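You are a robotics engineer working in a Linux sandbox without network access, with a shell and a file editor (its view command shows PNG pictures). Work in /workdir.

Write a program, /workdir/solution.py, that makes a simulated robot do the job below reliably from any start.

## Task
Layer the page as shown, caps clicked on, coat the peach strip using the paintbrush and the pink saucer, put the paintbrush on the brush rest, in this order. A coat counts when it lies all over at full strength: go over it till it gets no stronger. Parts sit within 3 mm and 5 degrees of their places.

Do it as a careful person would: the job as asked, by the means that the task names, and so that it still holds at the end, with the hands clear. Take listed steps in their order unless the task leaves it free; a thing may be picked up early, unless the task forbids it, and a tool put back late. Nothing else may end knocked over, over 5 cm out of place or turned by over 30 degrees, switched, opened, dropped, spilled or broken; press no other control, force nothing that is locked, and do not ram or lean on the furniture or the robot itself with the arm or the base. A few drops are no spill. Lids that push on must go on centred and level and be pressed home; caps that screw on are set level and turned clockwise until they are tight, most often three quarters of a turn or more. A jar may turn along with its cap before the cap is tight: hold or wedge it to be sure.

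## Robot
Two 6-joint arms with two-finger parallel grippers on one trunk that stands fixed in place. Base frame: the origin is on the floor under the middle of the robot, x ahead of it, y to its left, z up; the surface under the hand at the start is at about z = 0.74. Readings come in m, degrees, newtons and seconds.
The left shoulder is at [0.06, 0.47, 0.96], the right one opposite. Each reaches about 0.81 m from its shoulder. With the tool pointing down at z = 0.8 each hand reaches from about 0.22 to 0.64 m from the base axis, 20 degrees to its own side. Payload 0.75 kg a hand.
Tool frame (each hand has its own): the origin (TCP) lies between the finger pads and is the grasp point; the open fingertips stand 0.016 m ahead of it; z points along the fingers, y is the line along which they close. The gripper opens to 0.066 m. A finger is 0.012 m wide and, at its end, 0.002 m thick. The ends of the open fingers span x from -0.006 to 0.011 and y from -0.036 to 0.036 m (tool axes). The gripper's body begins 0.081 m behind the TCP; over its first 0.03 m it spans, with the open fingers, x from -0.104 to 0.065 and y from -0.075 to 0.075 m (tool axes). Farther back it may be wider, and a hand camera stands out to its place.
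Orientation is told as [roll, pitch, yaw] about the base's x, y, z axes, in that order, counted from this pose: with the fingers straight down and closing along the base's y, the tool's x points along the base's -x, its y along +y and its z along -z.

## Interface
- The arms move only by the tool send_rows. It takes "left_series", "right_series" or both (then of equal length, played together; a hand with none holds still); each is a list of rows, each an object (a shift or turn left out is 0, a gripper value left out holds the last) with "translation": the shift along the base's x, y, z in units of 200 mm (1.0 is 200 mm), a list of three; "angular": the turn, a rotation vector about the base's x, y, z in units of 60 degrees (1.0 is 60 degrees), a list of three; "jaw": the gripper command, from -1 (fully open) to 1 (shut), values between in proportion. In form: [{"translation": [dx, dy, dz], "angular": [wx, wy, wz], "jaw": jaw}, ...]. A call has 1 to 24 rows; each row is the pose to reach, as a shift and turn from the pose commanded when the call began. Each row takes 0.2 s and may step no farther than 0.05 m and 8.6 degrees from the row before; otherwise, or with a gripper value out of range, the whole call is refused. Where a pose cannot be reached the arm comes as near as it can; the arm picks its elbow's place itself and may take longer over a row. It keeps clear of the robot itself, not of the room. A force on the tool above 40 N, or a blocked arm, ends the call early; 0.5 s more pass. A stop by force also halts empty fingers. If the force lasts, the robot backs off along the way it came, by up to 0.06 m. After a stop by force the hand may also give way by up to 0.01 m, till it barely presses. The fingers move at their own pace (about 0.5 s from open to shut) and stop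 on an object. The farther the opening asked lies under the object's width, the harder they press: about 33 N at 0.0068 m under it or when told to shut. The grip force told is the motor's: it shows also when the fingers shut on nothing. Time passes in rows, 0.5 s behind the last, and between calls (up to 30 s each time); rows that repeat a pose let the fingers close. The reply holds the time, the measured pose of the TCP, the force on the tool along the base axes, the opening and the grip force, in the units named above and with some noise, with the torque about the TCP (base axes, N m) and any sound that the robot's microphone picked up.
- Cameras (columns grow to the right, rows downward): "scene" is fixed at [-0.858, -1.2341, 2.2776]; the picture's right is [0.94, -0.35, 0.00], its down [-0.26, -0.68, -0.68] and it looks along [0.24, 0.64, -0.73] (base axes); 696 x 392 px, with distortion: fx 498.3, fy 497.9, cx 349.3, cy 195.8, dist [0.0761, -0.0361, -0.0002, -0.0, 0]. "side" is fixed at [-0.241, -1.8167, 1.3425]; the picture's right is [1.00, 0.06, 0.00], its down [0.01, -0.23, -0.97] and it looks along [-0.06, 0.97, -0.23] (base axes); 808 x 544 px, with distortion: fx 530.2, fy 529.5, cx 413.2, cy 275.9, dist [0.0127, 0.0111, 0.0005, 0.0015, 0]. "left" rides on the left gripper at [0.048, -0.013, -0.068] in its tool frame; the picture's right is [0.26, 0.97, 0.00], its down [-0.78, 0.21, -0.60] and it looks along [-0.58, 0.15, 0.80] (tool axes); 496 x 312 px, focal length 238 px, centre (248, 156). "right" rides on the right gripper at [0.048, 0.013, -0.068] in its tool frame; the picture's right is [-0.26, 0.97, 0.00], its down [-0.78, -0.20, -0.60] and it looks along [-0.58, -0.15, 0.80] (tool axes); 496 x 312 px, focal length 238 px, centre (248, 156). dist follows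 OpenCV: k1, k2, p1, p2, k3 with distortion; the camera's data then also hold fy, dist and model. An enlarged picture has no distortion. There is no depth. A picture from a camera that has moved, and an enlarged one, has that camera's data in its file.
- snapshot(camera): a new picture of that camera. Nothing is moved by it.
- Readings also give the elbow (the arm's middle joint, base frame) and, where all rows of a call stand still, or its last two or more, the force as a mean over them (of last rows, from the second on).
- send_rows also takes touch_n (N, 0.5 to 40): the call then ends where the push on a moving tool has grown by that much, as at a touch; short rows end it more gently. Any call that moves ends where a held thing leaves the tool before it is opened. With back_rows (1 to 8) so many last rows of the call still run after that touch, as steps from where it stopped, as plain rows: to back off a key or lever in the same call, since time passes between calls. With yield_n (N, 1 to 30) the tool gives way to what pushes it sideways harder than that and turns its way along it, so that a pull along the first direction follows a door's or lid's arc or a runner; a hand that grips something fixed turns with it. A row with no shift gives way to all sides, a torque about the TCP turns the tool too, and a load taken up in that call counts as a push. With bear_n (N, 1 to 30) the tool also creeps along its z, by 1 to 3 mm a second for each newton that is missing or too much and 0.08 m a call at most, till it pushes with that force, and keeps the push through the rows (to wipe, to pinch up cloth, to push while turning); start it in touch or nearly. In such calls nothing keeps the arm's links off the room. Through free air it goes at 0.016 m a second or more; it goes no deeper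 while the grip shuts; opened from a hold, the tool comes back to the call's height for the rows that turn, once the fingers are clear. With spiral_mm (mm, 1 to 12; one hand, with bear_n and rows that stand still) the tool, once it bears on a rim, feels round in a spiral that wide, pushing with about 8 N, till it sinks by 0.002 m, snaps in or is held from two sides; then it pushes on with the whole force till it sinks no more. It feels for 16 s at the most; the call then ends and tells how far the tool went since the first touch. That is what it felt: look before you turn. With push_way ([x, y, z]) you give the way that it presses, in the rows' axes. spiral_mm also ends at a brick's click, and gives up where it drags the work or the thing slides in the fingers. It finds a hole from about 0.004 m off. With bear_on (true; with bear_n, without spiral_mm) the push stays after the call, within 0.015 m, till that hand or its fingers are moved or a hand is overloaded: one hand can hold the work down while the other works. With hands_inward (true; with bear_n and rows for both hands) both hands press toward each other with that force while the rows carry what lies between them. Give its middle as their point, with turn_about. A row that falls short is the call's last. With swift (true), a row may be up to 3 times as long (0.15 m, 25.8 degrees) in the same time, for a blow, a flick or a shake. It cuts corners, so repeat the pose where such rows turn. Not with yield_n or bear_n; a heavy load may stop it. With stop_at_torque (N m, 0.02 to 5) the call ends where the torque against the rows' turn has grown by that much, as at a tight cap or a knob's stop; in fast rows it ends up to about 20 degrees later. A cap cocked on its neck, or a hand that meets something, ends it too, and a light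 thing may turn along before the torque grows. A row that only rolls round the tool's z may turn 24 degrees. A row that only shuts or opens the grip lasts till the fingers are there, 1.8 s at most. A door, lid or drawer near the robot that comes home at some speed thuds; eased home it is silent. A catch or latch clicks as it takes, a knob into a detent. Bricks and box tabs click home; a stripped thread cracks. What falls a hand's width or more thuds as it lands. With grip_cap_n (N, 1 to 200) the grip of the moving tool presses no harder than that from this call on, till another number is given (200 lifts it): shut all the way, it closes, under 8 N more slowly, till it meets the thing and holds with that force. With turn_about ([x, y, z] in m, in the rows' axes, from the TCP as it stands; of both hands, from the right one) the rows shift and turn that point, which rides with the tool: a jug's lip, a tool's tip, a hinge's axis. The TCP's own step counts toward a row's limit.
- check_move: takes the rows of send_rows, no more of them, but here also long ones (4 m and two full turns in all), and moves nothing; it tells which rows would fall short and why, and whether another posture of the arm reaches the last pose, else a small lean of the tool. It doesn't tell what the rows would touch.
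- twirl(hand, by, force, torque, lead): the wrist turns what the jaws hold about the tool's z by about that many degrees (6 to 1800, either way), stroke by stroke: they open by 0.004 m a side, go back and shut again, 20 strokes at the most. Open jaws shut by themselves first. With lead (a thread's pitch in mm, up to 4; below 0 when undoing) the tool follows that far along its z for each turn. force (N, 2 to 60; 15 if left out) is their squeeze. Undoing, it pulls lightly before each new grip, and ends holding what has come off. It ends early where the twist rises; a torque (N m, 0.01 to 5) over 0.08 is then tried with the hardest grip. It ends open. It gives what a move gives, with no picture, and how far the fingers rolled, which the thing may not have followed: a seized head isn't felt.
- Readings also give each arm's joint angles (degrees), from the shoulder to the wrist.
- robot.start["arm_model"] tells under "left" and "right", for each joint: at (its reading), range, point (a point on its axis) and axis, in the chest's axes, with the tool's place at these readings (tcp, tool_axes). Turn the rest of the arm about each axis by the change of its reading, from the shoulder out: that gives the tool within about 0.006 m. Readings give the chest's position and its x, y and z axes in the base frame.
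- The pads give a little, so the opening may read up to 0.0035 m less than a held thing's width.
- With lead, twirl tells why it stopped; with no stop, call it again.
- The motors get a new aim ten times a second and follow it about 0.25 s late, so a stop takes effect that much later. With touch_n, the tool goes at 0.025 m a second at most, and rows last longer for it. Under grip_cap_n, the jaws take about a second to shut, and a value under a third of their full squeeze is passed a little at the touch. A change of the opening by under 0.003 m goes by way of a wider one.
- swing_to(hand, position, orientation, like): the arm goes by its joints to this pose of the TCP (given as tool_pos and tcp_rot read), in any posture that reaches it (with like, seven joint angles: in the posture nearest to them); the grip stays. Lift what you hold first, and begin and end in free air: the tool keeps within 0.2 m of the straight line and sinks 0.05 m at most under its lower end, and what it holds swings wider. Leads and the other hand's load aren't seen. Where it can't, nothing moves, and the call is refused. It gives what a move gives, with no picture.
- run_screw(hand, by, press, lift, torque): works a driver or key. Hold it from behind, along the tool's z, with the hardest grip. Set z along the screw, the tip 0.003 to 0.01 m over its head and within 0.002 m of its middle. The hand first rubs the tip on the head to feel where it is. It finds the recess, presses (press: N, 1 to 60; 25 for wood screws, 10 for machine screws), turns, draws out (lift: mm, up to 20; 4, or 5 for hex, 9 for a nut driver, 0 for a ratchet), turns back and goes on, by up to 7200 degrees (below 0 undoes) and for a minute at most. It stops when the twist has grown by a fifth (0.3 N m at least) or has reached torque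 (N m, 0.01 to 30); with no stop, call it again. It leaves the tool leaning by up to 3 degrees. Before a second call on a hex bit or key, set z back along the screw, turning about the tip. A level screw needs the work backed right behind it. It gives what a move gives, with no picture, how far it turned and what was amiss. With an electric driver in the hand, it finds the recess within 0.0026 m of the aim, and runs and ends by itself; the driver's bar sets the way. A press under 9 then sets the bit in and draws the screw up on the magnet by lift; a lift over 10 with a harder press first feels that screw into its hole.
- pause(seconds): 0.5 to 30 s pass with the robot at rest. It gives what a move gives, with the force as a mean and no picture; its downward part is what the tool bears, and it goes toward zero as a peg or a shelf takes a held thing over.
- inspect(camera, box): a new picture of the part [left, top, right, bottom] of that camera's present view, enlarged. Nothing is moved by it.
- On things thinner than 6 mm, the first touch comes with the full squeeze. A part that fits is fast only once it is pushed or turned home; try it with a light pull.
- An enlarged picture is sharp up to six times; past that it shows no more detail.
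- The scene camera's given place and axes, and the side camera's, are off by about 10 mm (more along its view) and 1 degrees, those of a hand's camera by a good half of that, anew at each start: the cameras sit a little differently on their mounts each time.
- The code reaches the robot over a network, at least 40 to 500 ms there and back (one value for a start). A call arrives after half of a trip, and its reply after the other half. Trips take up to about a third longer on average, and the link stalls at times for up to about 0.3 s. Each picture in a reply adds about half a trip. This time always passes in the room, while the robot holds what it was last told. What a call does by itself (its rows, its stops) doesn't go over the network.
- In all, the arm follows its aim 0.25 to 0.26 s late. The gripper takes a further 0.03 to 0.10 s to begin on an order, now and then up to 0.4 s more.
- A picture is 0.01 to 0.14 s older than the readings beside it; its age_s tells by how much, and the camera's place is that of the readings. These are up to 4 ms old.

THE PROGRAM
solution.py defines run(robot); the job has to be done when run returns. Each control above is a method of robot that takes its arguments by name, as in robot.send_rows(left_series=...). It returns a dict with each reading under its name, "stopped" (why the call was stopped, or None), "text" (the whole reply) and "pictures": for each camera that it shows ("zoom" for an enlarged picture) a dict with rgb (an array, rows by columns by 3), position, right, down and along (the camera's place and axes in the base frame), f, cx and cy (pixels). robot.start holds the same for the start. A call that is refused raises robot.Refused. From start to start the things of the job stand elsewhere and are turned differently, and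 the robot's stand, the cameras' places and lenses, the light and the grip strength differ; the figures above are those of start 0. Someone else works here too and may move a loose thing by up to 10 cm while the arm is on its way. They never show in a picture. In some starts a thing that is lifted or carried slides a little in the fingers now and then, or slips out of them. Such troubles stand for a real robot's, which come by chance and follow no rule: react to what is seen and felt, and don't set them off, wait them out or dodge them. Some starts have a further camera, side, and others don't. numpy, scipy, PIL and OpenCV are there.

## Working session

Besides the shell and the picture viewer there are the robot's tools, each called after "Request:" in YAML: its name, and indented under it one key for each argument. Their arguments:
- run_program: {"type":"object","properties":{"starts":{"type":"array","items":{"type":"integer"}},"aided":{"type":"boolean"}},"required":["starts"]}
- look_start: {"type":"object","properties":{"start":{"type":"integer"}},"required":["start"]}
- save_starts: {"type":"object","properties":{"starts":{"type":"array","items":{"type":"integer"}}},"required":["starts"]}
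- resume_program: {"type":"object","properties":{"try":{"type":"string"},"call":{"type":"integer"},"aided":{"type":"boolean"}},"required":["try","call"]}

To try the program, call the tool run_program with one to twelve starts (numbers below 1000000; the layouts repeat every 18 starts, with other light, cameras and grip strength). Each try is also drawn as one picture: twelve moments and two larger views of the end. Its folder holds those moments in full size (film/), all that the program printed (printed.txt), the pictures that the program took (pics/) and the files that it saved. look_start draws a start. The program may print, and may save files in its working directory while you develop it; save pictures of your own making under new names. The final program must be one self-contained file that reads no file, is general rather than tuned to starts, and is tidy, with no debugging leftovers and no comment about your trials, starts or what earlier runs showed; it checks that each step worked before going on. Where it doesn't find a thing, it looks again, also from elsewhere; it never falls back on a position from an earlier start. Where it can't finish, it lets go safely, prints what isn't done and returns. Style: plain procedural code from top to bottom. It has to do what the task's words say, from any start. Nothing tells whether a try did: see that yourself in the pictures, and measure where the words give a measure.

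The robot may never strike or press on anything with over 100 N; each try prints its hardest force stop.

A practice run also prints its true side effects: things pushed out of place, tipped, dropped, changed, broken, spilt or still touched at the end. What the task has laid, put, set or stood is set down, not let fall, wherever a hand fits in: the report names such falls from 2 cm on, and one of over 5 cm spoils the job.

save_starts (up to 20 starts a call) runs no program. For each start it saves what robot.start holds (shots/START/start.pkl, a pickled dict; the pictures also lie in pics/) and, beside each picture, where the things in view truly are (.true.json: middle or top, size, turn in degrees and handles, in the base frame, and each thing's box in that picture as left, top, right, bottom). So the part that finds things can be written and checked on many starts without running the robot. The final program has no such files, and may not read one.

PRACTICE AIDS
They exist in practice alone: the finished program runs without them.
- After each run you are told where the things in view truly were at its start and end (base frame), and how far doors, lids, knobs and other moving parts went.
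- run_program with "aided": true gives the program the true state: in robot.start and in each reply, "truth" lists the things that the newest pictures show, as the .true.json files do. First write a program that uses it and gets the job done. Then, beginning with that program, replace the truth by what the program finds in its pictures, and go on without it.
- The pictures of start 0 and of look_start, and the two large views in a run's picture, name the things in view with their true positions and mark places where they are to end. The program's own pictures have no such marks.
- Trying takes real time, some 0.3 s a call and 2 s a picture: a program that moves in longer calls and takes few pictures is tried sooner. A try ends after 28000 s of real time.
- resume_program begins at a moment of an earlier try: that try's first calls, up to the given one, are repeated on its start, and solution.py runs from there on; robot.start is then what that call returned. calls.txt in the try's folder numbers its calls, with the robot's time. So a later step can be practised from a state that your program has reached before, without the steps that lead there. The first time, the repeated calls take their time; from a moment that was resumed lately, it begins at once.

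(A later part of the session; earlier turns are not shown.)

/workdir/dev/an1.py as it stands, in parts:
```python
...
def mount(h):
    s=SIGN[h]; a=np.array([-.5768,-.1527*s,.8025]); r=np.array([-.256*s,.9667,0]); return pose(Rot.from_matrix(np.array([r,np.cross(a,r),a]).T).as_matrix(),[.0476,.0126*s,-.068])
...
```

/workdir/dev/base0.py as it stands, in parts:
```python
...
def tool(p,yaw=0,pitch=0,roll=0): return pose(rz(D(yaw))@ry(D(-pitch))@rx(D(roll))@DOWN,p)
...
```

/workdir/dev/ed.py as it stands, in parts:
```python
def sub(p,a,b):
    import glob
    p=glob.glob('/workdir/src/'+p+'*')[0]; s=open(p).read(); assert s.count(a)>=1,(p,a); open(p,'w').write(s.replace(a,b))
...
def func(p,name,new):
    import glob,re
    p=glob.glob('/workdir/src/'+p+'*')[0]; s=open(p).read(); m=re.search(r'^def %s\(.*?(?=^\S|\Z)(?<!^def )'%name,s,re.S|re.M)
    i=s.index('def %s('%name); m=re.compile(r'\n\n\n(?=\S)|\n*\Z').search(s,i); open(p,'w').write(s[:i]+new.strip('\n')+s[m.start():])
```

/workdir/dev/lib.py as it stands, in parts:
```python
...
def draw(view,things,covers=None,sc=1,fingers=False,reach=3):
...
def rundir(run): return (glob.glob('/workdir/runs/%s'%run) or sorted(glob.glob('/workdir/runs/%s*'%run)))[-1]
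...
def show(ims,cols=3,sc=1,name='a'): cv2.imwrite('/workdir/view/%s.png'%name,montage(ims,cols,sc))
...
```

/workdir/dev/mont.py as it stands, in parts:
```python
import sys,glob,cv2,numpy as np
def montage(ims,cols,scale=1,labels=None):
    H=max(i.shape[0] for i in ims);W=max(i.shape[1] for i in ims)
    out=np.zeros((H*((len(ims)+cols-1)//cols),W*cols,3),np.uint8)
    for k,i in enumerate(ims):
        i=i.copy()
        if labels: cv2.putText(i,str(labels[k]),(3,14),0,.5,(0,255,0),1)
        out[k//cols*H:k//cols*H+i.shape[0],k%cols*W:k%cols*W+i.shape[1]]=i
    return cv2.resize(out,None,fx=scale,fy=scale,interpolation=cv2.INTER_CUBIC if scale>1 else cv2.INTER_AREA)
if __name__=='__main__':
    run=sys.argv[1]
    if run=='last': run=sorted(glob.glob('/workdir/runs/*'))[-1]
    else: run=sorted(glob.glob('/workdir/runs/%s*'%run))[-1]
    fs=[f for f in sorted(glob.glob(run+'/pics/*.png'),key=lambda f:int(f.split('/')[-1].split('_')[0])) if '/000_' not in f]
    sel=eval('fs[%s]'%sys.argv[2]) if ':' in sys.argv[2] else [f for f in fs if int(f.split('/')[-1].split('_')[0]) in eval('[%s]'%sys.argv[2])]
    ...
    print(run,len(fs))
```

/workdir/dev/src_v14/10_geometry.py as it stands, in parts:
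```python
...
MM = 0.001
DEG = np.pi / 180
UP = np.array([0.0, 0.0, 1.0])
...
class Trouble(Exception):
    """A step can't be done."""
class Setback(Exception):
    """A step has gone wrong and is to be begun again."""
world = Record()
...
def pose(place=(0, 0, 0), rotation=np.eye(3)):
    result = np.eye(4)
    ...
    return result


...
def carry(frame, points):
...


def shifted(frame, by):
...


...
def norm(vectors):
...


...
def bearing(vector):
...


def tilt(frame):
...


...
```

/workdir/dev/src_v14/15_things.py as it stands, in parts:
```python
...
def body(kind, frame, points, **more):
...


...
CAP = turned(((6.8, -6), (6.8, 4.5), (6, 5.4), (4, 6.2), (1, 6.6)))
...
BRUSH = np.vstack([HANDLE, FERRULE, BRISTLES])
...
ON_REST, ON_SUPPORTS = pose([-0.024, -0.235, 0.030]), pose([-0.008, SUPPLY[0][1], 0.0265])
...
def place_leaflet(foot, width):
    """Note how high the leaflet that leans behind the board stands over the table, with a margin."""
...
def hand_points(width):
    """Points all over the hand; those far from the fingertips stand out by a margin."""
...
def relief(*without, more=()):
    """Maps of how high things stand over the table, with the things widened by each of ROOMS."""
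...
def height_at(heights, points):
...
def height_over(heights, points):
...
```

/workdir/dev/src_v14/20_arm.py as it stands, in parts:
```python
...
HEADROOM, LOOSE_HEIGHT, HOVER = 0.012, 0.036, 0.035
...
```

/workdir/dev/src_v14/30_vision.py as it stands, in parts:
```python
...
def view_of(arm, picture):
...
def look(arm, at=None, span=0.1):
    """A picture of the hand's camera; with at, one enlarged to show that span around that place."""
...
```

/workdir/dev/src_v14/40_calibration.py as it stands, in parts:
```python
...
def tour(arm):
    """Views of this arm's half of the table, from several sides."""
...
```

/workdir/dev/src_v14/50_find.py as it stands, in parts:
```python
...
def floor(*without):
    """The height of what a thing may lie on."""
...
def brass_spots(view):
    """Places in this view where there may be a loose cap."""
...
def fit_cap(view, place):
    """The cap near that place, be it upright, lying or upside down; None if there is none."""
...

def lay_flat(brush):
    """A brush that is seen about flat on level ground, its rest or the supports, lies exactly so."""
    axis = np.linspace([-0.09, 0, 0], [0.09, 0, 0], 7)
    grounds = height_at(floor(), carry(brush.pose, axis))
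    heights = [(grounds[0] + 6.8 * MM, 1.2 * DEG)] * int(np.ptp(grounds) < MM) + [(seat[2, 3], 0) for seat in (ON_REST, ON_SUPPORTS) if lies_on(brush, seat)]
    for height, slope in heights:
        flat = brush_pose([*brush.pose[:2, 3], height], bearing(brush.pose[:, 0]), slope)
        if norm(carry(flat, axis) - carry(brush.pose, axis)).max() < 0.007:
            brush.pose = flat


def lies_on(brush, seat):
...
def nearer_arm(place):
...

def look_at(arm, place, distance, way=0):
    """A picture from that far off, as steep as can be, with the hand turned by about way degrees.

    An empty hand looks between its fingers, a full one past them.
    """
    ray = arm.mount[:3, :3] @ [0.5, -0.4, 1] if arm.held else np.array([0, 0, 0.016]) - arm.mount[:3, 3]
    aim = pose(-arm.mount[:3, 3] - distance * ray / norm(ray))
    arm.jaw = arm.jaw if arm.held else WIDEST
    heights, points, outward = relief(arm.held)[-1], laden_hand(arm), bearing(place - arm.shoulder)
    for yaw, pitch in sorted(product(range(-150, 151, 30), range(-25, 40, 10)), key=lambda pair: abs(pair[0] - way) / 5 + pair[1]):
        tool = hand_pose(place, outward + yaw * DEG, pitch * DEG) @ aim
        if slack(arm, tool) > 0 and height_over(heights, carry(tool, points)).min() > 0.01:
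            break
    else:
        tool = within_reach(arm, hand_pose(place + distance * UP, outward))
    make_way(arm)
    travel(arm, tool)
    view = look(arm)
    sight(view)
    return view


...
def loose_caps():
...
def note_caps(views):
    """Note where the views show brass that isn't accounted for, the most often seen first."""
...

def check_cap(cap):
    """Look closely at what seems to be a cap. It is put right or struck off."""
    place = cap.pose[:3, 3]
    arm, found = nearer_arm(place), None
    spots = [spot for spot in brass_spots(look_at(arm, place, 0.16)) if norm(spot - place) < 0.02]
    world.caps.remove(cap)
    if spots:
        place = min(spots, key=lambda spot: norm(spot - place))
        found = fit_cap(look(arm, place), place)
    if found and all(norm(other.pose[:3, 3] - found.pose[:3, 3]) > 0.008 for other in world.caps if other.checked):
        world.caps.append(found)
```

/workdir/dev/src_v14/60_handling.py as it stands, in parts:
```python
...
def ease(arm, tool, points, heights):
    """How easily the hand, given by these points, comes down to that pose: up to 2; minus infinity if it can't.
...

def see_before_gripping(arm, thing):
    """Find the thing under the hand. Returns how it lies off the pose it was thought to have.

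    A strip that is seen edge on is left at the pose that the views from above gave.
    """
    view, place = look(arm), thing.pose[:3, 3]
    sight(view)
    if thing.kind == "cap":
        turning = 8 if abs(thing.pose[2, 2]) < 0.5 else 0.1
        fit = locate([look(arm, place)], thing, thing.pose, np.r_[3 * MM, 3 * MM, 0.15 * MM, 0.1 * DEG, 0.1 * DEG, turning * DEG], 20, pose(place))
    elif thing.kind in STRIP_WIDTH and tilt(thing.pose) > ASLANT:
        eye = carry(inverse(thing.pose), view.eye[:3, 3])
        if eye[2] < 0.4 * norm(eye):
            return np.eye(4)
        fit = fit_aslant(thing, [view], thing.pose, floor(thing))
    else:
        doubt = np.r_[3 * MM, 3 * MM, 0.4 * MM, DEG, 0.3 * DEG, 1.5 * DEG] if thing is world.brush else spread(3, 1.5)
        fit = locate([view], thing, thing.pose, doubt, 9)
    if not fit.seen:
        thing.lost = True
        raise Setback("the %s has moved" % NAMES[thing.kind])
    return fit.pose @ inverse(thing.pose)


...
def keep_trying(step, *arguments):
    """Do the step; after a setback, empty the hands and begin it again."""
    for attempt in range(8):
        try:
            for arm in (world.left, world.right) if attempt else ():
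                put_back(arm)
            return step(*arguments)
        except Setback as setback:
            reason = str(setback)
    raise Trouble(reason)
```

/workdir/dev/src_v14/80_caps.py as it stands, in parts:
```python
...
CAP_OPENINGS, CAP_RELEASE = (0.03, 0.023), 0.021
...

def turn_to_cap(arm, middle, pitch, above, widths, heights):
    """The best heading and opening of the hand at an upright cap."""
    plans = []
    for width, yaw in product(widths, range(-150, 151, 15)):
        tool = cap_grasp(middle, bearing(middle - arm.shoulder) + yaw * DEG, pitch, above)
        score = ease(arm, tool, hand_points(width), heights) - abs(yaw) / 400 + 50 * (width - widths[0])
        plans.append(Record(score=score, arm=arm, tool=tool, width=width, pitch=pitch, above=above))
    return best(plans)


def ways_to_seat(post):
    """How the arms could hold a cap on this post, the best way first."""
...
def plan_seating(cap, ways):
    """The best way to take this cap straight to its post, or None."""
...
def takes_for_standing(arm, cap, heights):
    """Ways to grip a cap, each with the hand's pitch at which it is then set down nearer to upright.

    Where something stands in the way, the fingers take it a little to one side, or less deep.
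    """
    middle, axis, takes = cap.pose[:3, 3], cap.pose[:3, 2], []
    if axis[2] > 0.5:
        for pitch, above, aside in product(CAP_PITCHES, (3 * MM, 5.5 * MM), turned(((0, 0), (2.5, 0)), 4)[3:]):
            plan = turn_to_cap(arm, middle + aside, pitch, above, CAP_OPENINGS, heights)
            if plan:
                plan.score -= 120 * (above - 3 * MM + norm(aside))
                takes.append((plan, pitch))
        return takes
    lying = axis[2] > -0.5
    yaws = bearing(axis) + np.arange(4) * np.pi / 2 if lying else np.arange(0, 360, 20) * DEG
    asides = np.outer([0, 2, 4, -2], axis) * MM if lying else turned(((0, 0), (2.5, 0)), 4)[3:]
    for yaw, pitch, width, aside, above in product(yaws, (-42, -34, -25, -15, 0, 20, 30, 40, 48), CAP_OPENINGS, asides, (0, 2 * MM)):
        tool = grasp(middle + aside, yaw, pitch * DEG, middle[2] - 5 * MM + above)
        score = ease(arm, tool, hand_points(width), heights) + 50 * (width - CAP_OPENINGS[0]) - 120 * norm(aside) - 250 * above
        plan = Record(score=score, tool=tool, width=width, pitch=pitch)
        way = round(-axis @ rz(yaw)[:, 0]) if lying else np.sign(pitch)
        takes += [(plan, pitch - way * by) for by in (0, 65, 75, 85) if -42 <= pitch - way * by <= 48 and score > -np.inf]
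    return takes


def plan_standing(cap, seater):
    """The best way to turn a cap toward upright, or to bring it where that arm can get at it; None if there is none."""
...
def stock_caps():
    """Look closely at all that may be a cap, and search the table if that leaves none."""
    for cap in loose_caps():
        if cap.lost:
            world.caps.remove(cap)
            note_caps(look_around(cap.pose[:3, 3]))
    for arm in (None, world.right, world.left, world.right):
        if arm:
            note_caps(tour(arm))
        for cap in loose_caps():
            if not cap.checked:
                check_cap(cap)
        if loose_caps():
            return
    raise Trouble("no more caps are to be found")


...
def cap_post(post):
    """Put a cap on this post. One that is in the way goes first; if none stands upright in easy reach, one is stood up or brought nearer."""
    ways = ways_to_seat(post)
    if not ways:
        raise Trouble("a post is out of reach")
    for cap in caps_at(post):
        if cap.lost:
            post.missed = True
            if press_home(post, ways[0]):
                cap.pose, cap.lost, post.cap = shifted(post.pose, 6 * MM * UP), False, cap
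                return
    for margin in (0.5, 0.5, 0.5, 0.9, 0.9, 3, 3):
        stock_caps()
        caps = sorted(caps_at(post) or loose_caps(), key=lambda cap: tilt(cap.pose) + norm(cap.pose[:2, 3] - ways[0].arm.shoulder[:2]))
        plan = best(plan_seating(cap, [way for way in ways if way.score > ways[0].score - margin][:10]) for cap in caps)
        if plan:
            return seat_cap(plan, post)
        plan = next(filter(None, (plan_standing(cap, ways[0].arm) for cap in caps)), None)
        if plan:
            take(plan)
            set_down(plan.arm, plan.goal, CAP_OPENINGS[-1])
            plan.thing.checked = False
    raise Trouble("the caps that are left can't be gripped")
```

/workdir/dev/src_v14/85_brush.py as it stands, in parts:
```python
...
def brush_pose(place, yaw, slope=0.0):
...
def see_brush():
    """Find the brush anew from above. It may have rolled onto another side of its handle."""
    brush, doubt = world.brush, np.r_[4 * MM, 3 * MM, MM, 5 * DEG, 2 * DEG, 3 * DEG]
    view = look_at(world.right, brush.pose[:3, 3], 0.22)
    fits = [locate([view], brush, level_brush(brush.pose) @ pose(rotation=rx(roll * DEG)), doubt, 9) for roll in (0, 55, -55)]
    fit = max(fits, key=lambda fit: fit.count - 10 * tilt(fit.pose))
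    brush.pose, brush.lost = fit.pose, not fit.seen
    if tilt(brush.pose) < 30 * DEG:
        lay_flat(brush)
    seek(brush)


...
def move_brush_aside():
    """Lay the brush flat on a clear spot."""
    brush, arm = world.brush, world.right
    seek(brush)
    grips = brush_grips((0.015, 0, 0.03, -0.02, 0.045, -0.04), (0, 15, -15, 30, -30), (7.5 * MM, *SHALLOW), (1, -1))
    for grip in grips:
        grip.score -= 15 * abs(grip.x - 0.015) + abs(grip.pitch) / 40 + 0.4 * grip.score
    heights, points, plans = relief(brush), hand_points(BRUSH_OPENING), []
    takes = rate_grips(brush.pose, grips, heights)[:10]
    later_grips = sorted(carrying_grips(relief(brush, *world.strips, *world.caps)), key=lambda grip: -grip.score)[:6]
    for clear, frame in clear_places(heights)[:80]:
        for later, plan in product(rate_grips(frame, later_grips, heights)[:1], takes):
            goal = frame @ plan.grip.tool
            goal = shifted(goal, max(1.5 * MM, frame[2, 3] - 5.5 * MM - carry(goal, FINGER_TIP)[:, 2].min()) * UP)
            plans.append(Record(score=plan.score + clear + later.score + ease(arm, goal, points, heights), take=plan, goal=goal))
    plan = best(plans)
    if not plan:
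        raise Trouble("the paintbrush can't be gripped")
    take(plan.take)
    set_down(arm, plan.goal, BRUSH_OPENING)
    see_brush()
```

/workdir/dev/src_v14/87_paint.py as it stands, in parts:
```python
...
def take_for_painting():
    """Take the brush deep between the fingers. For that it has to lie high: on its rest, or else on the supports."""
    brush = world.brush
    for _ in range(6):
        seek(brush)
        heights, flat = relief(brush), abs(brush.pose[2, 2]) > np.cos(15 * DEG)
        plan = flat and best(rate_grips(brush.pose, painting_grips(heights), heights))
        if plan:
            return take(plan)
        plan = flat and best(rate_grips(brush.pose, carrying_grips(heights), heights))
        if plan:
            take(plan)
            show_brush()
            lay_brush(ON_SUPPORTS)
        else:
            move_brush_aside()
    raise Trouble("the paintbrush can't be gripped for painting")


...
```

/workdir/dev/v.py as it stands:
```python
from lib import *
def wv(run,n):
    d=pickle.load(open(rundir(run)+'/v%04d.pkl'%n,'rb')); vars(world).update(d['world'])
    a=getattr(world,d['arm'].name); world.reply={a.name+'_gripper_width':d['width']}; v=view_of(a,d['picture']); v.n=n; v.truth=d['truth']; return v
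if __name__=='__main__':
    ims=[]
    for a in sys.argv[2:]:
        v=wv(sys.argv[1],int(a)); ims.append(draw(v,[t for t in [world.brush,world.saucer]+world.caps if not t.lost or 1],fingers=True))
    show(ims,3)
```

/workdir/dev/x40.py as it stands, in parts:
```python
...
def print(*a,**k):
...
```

View /workdir/view/c.png

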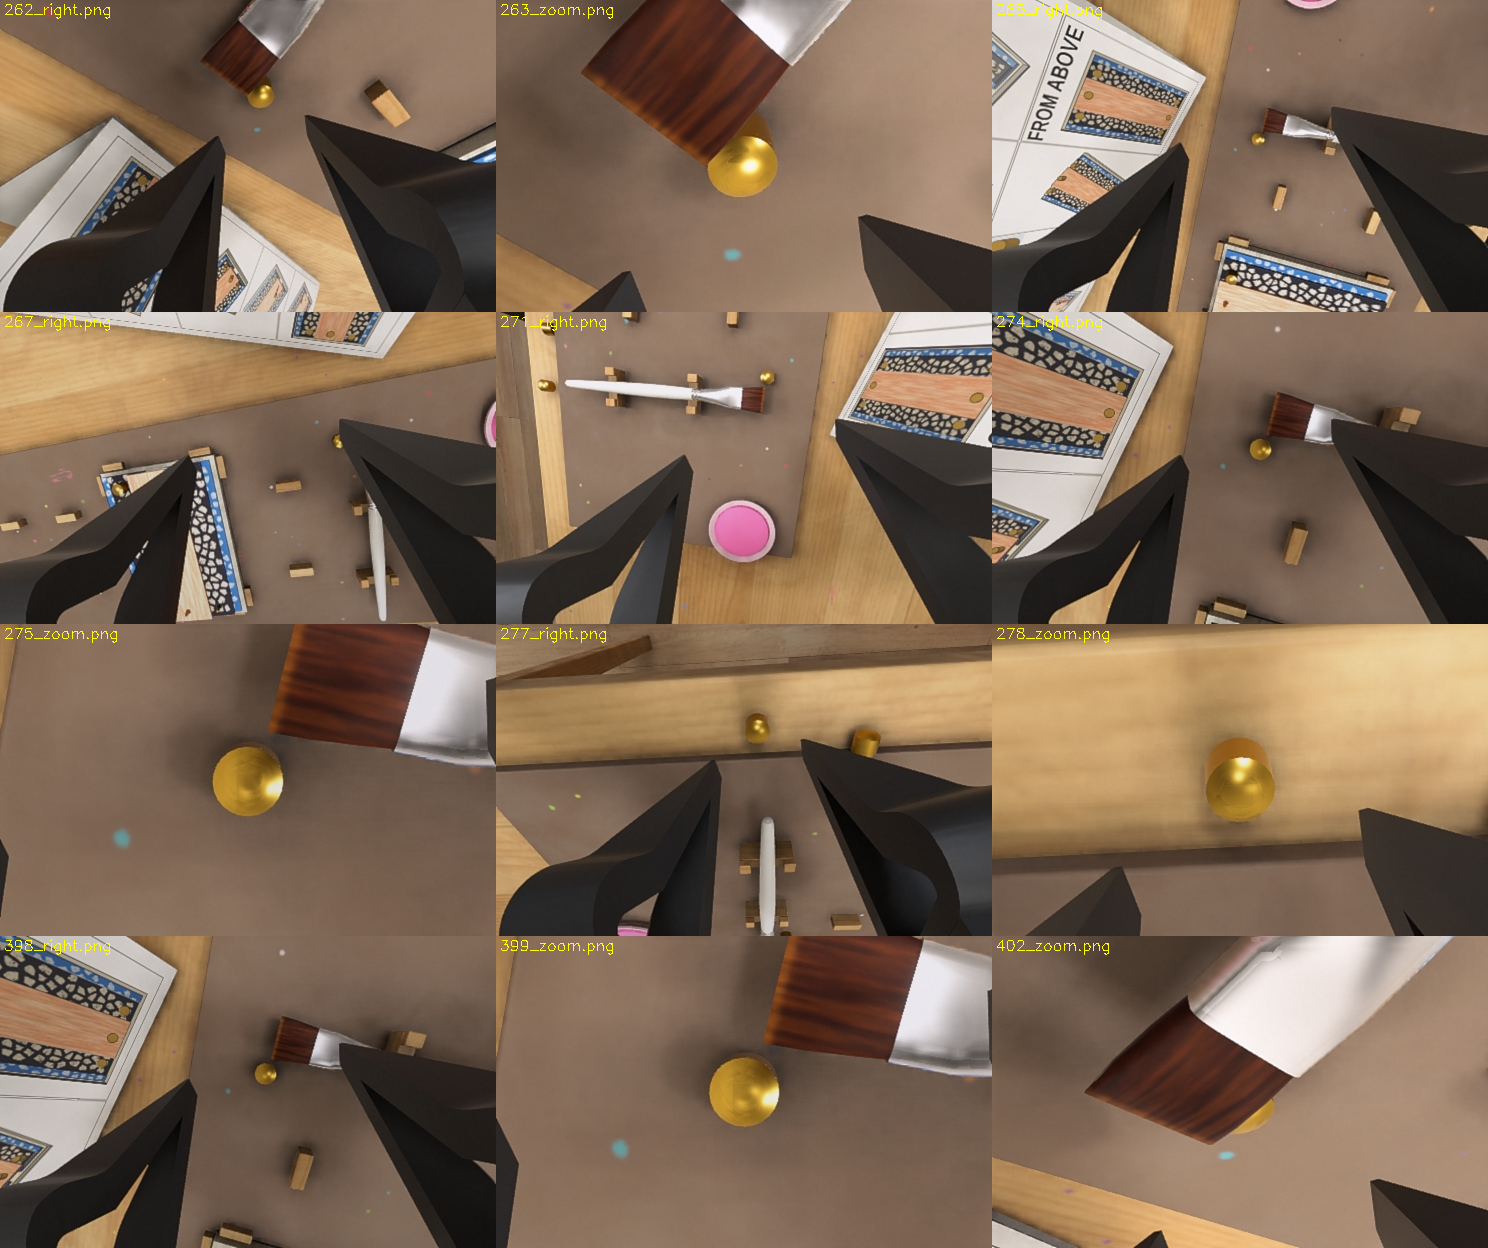

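View /workdir/view/a.png

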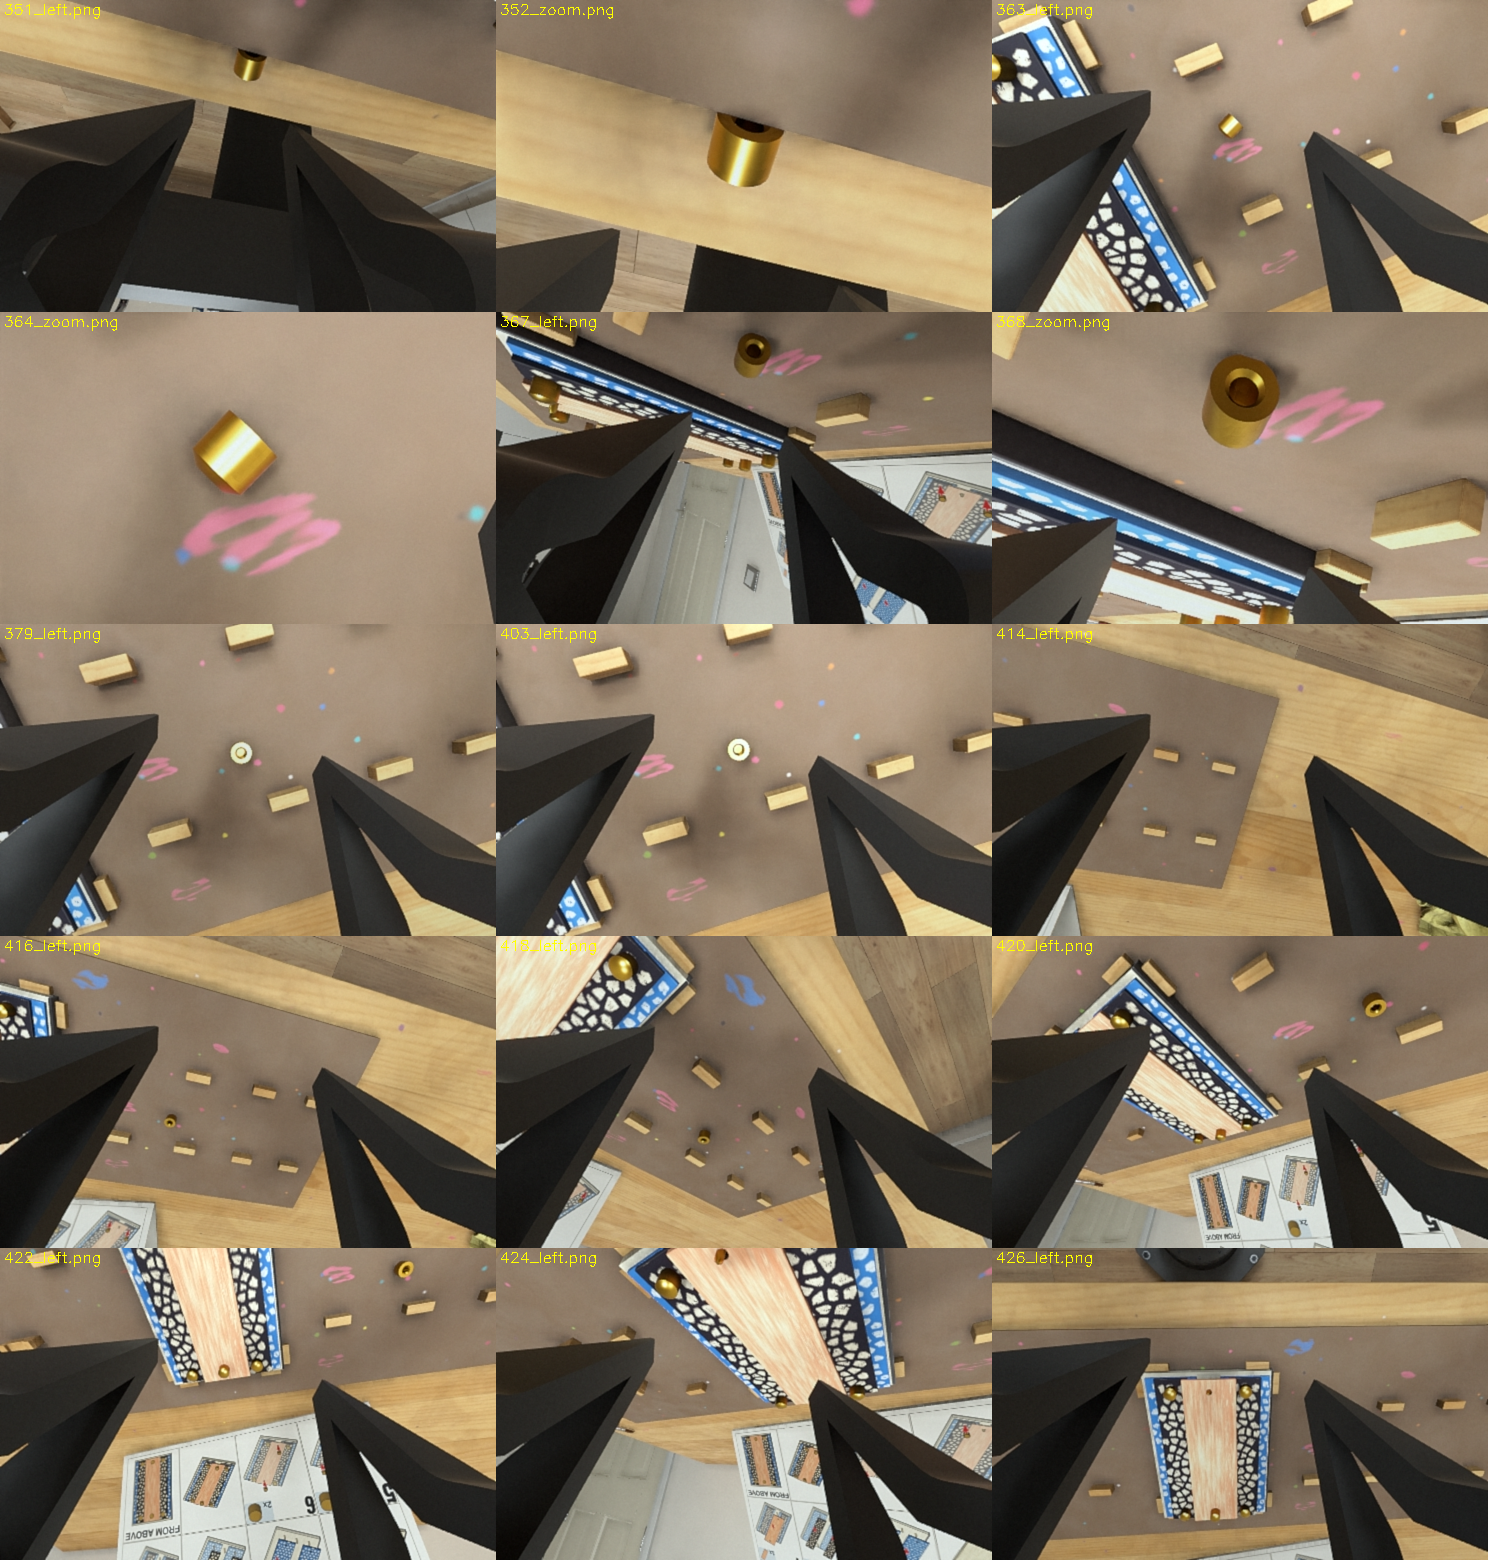

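```bash
cd /workdir/dev; cat ed.py | head -30; cat > e70.py <<'E'
from ed import *
# --- slanted second look at a cap
sub('50','''def look_at(arm, place, distance, way=0):
    """A picture from that far off, as steep as can be, with the hand turned by about way degrees.
''','''def look_at(arm, place, distance, way=0, lean=-25):
    """A picture from that far off, with the hand turned by about way and pitched by about lean degrees; the least lean is the steepest.
''')
sub('50','key=lambda pair: abs(pair[0] - way) / 5 + pair[1]):','key=lambda pair: abs(pair[0] - way) / 5 + abs(pair[1] - lean)):')
func('50','check_cap','''def check_cap(cap, way):
    """Look closely at what seems to be a cap: from above, and else aslant, for a flat face may mirror the light. It is put right or struck off."""
    place = cap.pose[:3, 3]
    arm, found = nearer_arm(place), None
    for lean in (-25, 5) if world.setbacks % 3 < 2 else (5, -25):
        spots = [spot for spot in brass_spots(look_at(arm, place, 0.16, way, lean)) if norm(spot - place) < 0.02]
        if spots:
            spot = min(spots, key=lambda spot: norm(spot - place))
            found = fit_cap(look(arm, spot), spot)
        if found:
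            break
    world.caps.remove(cap)
    if found and all(norm(other.pose[:3, 3] - found.pose[:3, 3]) > 0.008 for other in world.caps if other.checked):
        world.caps.append(found)
''')
sub('80','''    for arm in (None, world.right, world.left, world.right):
        if arm:
            note_caps(tour(arm))
        for cap in loose_caps():
            if not cap.checked:
                check_cap(cap)
''','''    for arm, way in ((None, 0), (world.right, 0), (world.left, 60), (world.right, 60), (world.left, -60), (world.right, -60)):
        if arm:
            note_caps(tour(arm))
        for cap in loose_caps():
            if not cap.checked:
                check_cap(cap, way)
''')
sub('60','''    for attempt in range(8):
        try:
            for arm in (world.left, world.right) if attempt else ():''','''    for world.setbacks in range(8):
        try:
            for arm in (world.left, world.right) if world.setbacks else ():''')
# --- a hidden cap
sub('60','''def see_before_gripping(arm, thing):
    """Find the thing under the hand. Returns how it lies off the pose it was thought to have.

    A strip that is seen edge on is left at the pose that the views from above gave.
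''','''def out_of_sight(arm, tool, middle, heights):
    """Whether something stands between a cap and the camera, with the hand at that pose."""
    return height_over(heights[2], np.linspace(middle + 5 * MM * UP, carry(tool, arm.mount[:3, 3]), 50)).min() < 0


def see_before_gripping(arm, thing):
    """Find the thing under the hand. Returns how it lies off the pose it was thought to have.

    A strip that is seen edge on, or a cap that is hidden, is left at the pose that the views from above gave.
''')
sub('60','''0.1 * DEG, 0.1 * DEG, turning * DEG], 20, pose(place))
''','''0.1 * DEG, 0.1 * DEG, turning * DEG], 20, pose(place))
        if fit.share < 0.6 and out_of_sight(arm, view.tool, place, relief(thing)):
            return np.eye(4)
''')
sub('80','''def turn_to_cap(arm, middle, pitch, above, widths, heights):''','''def cap_ease(arm, tool, width, middle, heights):
    """How easily the hand comes down on a cap with that opening; less so if the cap can't be seen on the way."""
    score = ease(arm, tool, hand_points(width), heights)
    return score - 0.8 * (score > -np.inf and out_of_sight(arm, shifted(tool, HOVER * UP), middle, heights))


def turn_to_cap(arm, middle, pitch, above, widths, heights):''')
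sub('80','score = ease(arm, tool, hand_points(width), heights) - abs(yaw) / 400 + 50 * (width - widths[0])','score = cap_ease(arm, tool, width, middle, heights) - abs(yaw) / 400 + 50 * (width - widths[0])')
sub('80','score = ease(arm, tool, hand_points(width), heights) + 50 * (width - CAP_OPENINGS[0])','score = cap_ease(arm, tool, width, middle, heights) + 50 * (width - CAP_OPENINGS[0])')
sub('80','''    raise Trouble("the caps that are left can't be gripped")''','''    if not plan and any(norm(carry(world.brush.pose, BRUSH) - cap.pose[:3, 3]).min() < 0.04 for cap in caps):
        move_brush_aside()
    for cap in loose_caps():
        cap.checked = False
    raise Setback("the caps that are left can't be gripped")''')
# --- the brush is never lower than the ground
func('50','lay_flat','''def lay_flat(brush):
    """A brush that is seen about flat on level ground, its rest or the supports, lies exactly so; none lies deeper than the ground."""
    axis = np.linspace([-0.09, 0, 0], [0.09, 0, 0], 7)
    grounds = height_at(floor(), carry(brush.pose, axis))
    brush.pose = shifted(brush.pose, max(0, grounds.min() + 6.5 * MM - brush.pose[2, 3]) * UP)
    heights = [(grounds[0] + 6.8 * MM, 1.2 * DEG)] * int(np.ptp(grounds) < MM) + [(seat[2, 3], 0) for seat in (ON_REST, ON_SUPPORTS) if lies_on(brush, seat)]
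    for height, slope in heights:
        flat = brush_pose([*brush.pose[:2, 3], height], bearing(brush.pose[:, 0]), slope)
        if tilt(brush.pose) < most_tilt and norm(carry(flat, axis) - carry(brush.pose, axis)).max() < 0.007:
            brush.pose = flat
'''.replace('def lay_flat(brush):','def lay_flat(brush, most_tilt=np.pi):'))
sub('85','''    if tilt(brush.pose) < 30 * DEG:
        lay_flat(brush)
''','''    lay_flat(brush, 30 * DEG)
''')
sub('85','''        raise Trouble("the paintbrush can't be gripped")
''','''        brush.lost = True
        raise Setback("the paintbrush can't be gripped")
''')
sub('87','''    raise Trouble("the paintbrush can't be gripped for painting")''','''    brush.lost = True
    raise Setback("the paintbrush can't be gripped for painting")''')
E
python e70.py; cd ..; grep -n "Trouble(" src/*; cat src/70_strips*; cat dev/mk.sh
```

```text
def sub(p,a,b):
    import glob
    p=glob.glob('/workdir/src/'+p+'*')[0]; s=open(p).read(); assert s.count(a)>=1,(p,a); open(p,'w').write(s.replace(a,b))
def cut(p,a):
    import glob
    p=glob.glob('/workdir/src/'+p+'*')[0]; s=open(p).read(); open(p,'w').write(s[:s.index(a)])
def add(p,t):
    import glob
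    open(glob.glob('/workdir/src/'+p+'*')[0],'a').write(t)
def func(p,name,new):
    import glob,re
    p=glob.glob('/workdir/src/'+p+'*')[0]; s=open(p).read(); m=re.search(r'^def %s\(.*?(?=^\S|\Z)(?<!^def )'%name,s,re.S|re.M)
    i=s.index('def %s('%name); m=re.compile(r'\n\n\n(?=\S)|\n*\Z').search(s,i); open(p,'w').write(s[:i]+new.strip('\n')+s[m.start():])
src/10_geometry.py:27:class Trouble(Exception):
src/40_calibration.py:142:        raise Trouble("the %s camera doesn't find the board" % arm.name)
src/40_calibration.py:145:        raise Trouble("the %s camera loses sight of the board" % arm.name)
src/50_find.py:247:            raise Trouble("the %s isn't to be found" % NAMES[thing.kind])
src/60_handling.py:157:    raise Trouble(reason)
src/70_strips.py:128:    raise Trouble("the %s can't be brought to its place" % NAMES[kind])
src/80_caps.py:195:    raise Trouble("no more caps are to be found")
src/80_caps.py:206:        raise Trouble("a post is out of reach")


# ---------------------------------------------------------------- the strips

HOLES = np.array([[-POST_X, 0, 0], [POST_X, 0, 0]])
DRAWN_OUT = -0.054


def lies_at(strip, frame):
    """Whether the strip has both holes where they are at that pose; on posts they can't be off by just a little."""
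    gaps = abs(carry(strip.pose, HOLES) - carry(frame, HOLES))
    return (gaps < [0.006, 0.004, 0.004]).all() and tilt(strip.pose) < 15 * DEG


def on_journal(strip):
    return abs(strip.pose[1, 3]) < 0.11


def plan_strip(strip, source, seat):
    """The best way to take the strip from the source pose to the seat, or None."""
    width = min(WIDEST, STRIP_WIDTH[strip.kind] + 0.014)
    heights, points, plans = relief(strip), hand_points(width), []
    for arm, x, pitch, deep in product((world.left, world.right), (-0.073, -0.03, 0.0, 0.04), range(0, 51, 10), (1, 0)):
        lowest = -(1.2 + 4.8 * np.sin(pitch * DEG)) * MM if deep else 0.7 * MM
        grip, drop = grasp([x, 0, LAYER / 2], 0, pitch * DEG, lowest), 1.2 * MM - min(lowest, -0.8 * MM)
        score = ease(arm, source @ grip, points, heights) + ease(arm, shifted(seat @ grip, drop * UP), points, heights)
        score += 2 * deep - abs(pitch - 10) / (40 if deep else 15) - 16 * x - norm(source[:2, 3] - seat[:2, 3])
        plans.append(Record(score=score, arm=arm, thing=strip, tool=source @ grip, grip=grip, width=width, seat=seat, drop=drop))
    return best(plans)


def move_strip(plan):
    """Take a strip and lower it to its seat, its holes over the posts. If they miss, it is tried a little nearer and farther."""
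    arm, strip, seat = plan.arm, plan.thing, plan.seat
    take(plan)
    tops = [post.pose[2, 3] + POST_FREE for post in world.posts if abs(post.pose[1, 3] - seat[1, 3]) < 0.01]
    for attempt, along in enumerate((0, -1.5 * MM, 1.5 * MM, 0)):
        travel(arm, shifted(seat @ arm.grip, (0.05 - seat[2, 3]) * UP))
        see_held(arm, (0, -7 * MM, 7 * MM) if attempt else (0,))
        holes, goal = carry(inverse(arm.grip), HOLES), shifted(seat @ arm.grip, [along, 0, 0])
        settle(arm, shifted(goal, (max(tops, default=0.03) + 0.003 - seat[2, 3]) * UP), points=holes)
        move(arm, shifted(goal, plan.drop * UP), step=0.004)
        if carry(where(arm), holes)[:, 2].max() < seat[2, 3] + plan.drop + 0.004:
            break
        move(arm, shifted(where(arm), 0.02 * UP), step=0.01)
    else:
        raise Setback("the %s doesn't go over its posts" % NAMES[strip.kind])
    let_go(arm, min(WIDEST, STRIP_WIDTH[strip.kind] + 0.010))
    strip.lost, view = True, look(arm)
    sight(view)
    fit = locate([view], strip, seat, spread(3, 1.5), 9)
    strip.pose = fit.pose
    if not (fit.seen and lies_at(strip, seat)):
        raise Setback("the %s doesn't lie in its place" % NAMES[strip.kind])
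    strip.lost = False


def stops_for(strip):
    """Where a strip may wait on its way: on supports that are wide enough or, if narrow, beside the posts on a blue strip."""
    stops = [pose([0, y, PAGE_TOP]) for kind, y in SUPPLY if STRIP_WIDTH[kind] > STRIP_WIDTH[strip.kind] - 0.003]
    stops += [pose([-0.035, y, PAGE_TOP + LAYER]) for y in (-0.063, 0.063) if strip.kind == "black"]
    heights = relief(strip)[0]
    return [stop for stop in stops if (height_over(heights, carry(stop, strip.points)) > -MM).all()]


def plan_righting(strip):
    """A way to take a strip that lies aslant as if it lay flatter, and to let it down on supports; None if there is none."""
    roll, edge = np.arcsin(strip.pose[2, 1]), low_edge(strip, strip.pose)
    stops = [stop for stop in stops_for(strip) if stop[2, 3] == PAGE_TOP]
    for less, lift in product((10 * DEG, 16 * DEG, 22 * DEG), (0, 2 * MM, 4 * MM)):
        source = shifted(strip.pose @ edge @ pose(rotation=rx(-np.clip(roll, -less, less))) @ inverse(edge), lift * UP)
        plan = best(plan_strip(strip, source, stop) for stop in stops)
        if plan:
            plan.tool = shifted(plan.tool, -lift * UP)
            return plan


def draw_out(strip):
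    """Hook a corner of the shut fingertips into the strip's near hole, and draw its end out from between its neighbours."""
    hole, heights, points, plans = carry(strip.pose, HOLES[0] + MM * UP), relief(strip), hand_points(0), []
    way = (DRAWN_OUT - strip.pose[0, 3]) * strip.pose[:3, 0] * [1, 1, 0]
    for arm, yaw, pitch in product((world.left, world.right), range(-90, 91, 30), (40, 32, 25)):
        tool = hand_pose(hole, yaw * DEG, pitch * DEG) @ pose(-FINGER_TIP[2])
        score = sum(ease(arm, shifted(tool, share * way), points, heights) for share in (0, 0.5, 1)) + abs(yaw) / 60 + pitch / 20
        plans.append(Record(score=score, arm=arm, thing=strip, tool=tool, width=0))
    plan = best(plans)
    if plan:
        tool = reach_down(plan, FINGER_TIP[2:3])
        move(plan.arm, shifted(tool, -1.5 * MM * UP), shifted(tool, way - 1.5 * MM * UP), step=0.004)
        let_go(plan.arm, 0)


def free_strip(strip):
    """Deal with a strip that can't be taken to its place as it lies."""
    plan, low = plan_righting(strip), (strip.pose @ low_edge(strip, strip.pose))[2, 3] < BOARD_TOP + 0.006
    if strip.pose[0, 3] > DRAWN_OUT + 0.012 and (low or not plan):
        draw_out(strip)
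    elif plan:
        take(plan)
        set_down(plan.arm, shifted(plan.seat @ plan.grip, plan.drop * UP), plan.width)
    strip.lost = True


def lay_layer(level):
    """Lay the strips of one layer. A place that no one arm can serve comes first; its strip goes by way of a stop."""
    kind, places = LAYERS[level]
    strips = [strip for strip in world.strips if strip.kind == kind]
    seats = [pose([0, y, PAGE_TOP + level * LAYER]) for y in places]
    for _ in range(10):
        for strip in world.strips:
            seek(strip)
        for strip in strips:
            strip.pose = next((seat for seat in seats if lies_at(strip, seat)), strip.pose)
        empty = [seat for seat in seats if not any(lies_at(strip, seat) for strip in strips)]
        if not empty:
            return
        loose = [strip for strip in strips if not any(lies_at(strip, seat) for seat in seats)]
        loose = list(filter(on_journal, loose)) or loose
        plans = [best(plan_strip(strip, strip.pose, seat) for strip in loose) for seat in empty]
        unserved = [seat for seat, plan in zip(empty, plans) if not plan and not on_journal(loose[0])]
        relays = [plan_strip(strip, strip.pose, stop) for strip, seat in product(loose, unserved)
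                  for stop in stops_for(strip) if plan_strip(strip, stop, seat)]
        plan = best(relays) or best(plans)
        if plan:
            move_strip(plan)
        else:
            free_strip(max(loose, key=lambda strip: tilt(strip.pose)))
    raise Trouble("the %s can't be brought to its place" % NAMES[kind])
#!/bin/bash
# mk.sh [experiment] : assemble solution.py
cd /workdir; if [ -z "$1" ]; then cat src/*.py > solution.py; else cat src/*.py dev/hooks.py dev/$1.py > solution.py; fi; python3 -c "import ast;ast.parse(open('solution.py').read())"
```

```bash
cd /workdir/dev; cat > e71.py <<'E'
from ed import *
sub('60','''    for world.setbacks in range(8):
        try:
            for arm in (world.left, world.right) if world.setbacks else ():''','''    for attempt in range(8):
        world.setbacks = attempt
        try:
            for arm in (world.left, world.right) if attempt else ():''')
E
python e71.py; cat > t61.py <<'E'
from v import *
import lib
r='096_start145'
n=sorted(int(f.split('ckpt')[1][:-4]) for f in glob.glob(rundir(r)+'/ckpt*.pkl'))
print(n)
vars(world).update(pickle.load(open(rundir(r)+'/ckpt%d.pkl'%n[5],'rb')))
for p in world.posts: p.missed=False
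place_leaflet(pose([0.185,0,0]),0.7); world.failures=[]
print(world.brush.pose[:3,3]); world.brush.pose=ON_REST
oos=lib.out_of_sight
for k in (4,5):
  post=world.posts[k]; t=time.time(); ways=ways_to_seat(post); print('ways',time.time()-t,[(w.arm.name,w.pitch,round(w.score,2)) for w in ways[:6]])
  for xy in((.096,-.211),(.08,-.213),(.05,-.215),(.096,-.26),(-.1,-.215),(-.025,-.21),(.06,-.235),(-.1,-.235)):
    cap=body('cap',pose([*xy,.015]),CAP,checked=True); world.caps=[cap]; t=time.time()
    a=None
    for margin in (0.5,):
        a=plan_seating(cap,[w for w in ways if w.score>ways[0].score-margin][:10])
    b=None if a else plan_standing(cap,ways[0].arm); p=a or b
    print(xy,'seat' if a else 'stand' if b else None,(round(p.score,2),'hidden',oos(p.arm,shifted(p.tool,HOVER*UP),cap.pose[:3,3],relief(cap)),'yaw',round(bearing(-p.tool[:,0])/DEG),'tilt',round(np.arccos(-p.tool[2,2])/DEG)) if p else '', '%.1fs'%(time.time()-t))
E
python t61.py; cat > t62.py <<'E'
from v import *
r='096_start144'
n=sorted(int(f.split('ckpt')[1][:-4]) for f in glob.glob(rundir(r)+'/ckpt*.pkl'))
vars(world).update(pickle.load(open(rundir(r)+'/ckpt%d.pkl'%n[6],'rb')))
for p in world.posts: p.missed=False
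place_leaflet(pose([0.185,0,0]),0.7); world.failures=[]; world.caps=[]
arm=world.left; arm.held=None; arm.offsets*=0; arm.balance=np.ones(3,np.float32)
ims=[]
for k in (364,368,379,416,418,420,422):
    f=glob.glob('/workdir/runs/102_start216/pics/%03d_*.png'%k)[0]; d=json.load(open(f[:-3]+'json')); d['rgb']=cv2.imread(f)[...,::-1]
    world.reply={'left_gripper_width':.066}
    v=view_of(arm,d); v.n=k
    spots=brass_spots(v); caps=[fit_cap(v,s) for s in spots if s[1]>.1]
    print(k,[s.round(3) for s in spots],[c.pose[:3,2].round(2) if c else None for c in caps])
    ims.append(draw(v,[c for c in caps if c]))
show(ims,3)
E
python t62.py
```

```text
[50, 91, 216, 230, 276, 295, 315, 332, 351, 383, 388, 481, 526, 527]
[-0.0218 -0.2347  0.03  ]
ways 0.11114621162414551 [('right', 34, np.float64(0.52)), ('left', 34, np.float64(0.4)), ('right', 40, np.float64(0.33)), ('right', 34, np.float64(0.31)), ('left', 40, np.float64(0.3)), ('left', 34, np.float64(0.19))]
(0.096, -0.211) seat (np.float64(1.16), 'hidden', np.True_, 'yaw', 56, 'tilt', 34) 0.1s
(0.08, -0.213) stand (np.float64(-0.77), 'hidden', np.False_, 'yaw', 87, 'tilt', 0) 1.9s
(0.05, -0.215) seat (np.float64(1.03), 'hidden', np.False_, 'yaw', -77, 'tilt', 34) 0.1s
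(0.096, -0.26) seat (np.float64(2.3), 'hidden', np.False_, 'yaw', 97, 'tilt', 34) 0.1s
(-0.1, -0.215) seat (np.float64(1.75), 'hidden', np.False_, 'yaw', -67, 'tilt', 34) 0.1s
(-0.025, -0.21) seat (np.float64(2.26), 'hidden', np.False_, 'yaw', -72, 'tilt', 34) 0.1s
(0.06, -0.235) seat (np.float64(0.95), 'hidden', np.True_, 'yaw', -4, 'tilt', 34) 0.1s
(-0.1, -0.235) seat (np.float64(1.58), 'hidden', np.True_, 'yaw', -9, 'tilt', 34) 0.1s
ways 0.17894315719604492 [('right', 10, np.float64(1.41)), ('left', 10, np.float64(1.41)), ('right', 20, np.float64(1.23)), ('left', 20, np.float64(1.23)), ('right', 10, np.float64(1.19)), ('left', 10, np.float64(1.19))]
(0.096, -0.211) seat (np.float64(3.33), 'hidden', np.False_, 'yaw', 56, 'tilt', 10) 0.1s
(0.08, -0.213) seat (np.float64(2.38), 'hidden', np.False_, 'yaw', 87, 'tilt', 0) 0.1s
(0.05, -0.215) seat (np.float64(2.02), 'hidden', np.False_, 'yaw', -77, 'tilt', 20) 0.1s
(0.096, -0.26) seat (np.float64(3.22), 'hidden', np.False_, 'yaw', 97, 'tilt', 10) 0.1s
(-0.1, -0.215) seat (np.float64(2.46), 'hidden', np.False_, 'yaw', -67, 'tilt', 20) 0.1s
(-0.025, -0.21) seat (np.float64(3.11), 'hidden', np.False_, 'yaw', -87, 'tilt', 10) 0.1s
(0.06, -0.235) seat (np.float64(2.03), 'hidden', np.True_, 'yaw', -4, 'tilt', 10) 0.1s
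(-0.1, -0.235) seat (np.float64(2.52), 'hidden', np.True_, 'yaw', 6, 'tilt', 10) 0.1s
364 [array([-0.02 ,  0.128,  0.015])] [array([-0.42,  0.91,  0.  ])]
368 [array([-0.006,  0.141,  0.015]), array([ 0.191, -0.06 ,  0.024]), array([ 0.195, -0.187,  0.033]), array([ 0.193, -0.125,  0.031])] [None]
379 [] []
416 [array([-0.083,  0.013,  0.039]), array([0.01 , 0.186, 0.015])] [None]
418 [array([0.001, 0.2  , 0.015])] [None]
420 [array([-0.001,  0.201,  0.015]), array([-0.093,  0.026,  0.039])] [None]
422 [array([-0.008,  0.191,  0.015]), array([0.072, 0.029, 0.035]), array([ 0.072, -0.012,  0.039]), array([ 0.075, -0.054,  0.035])] [None]
```

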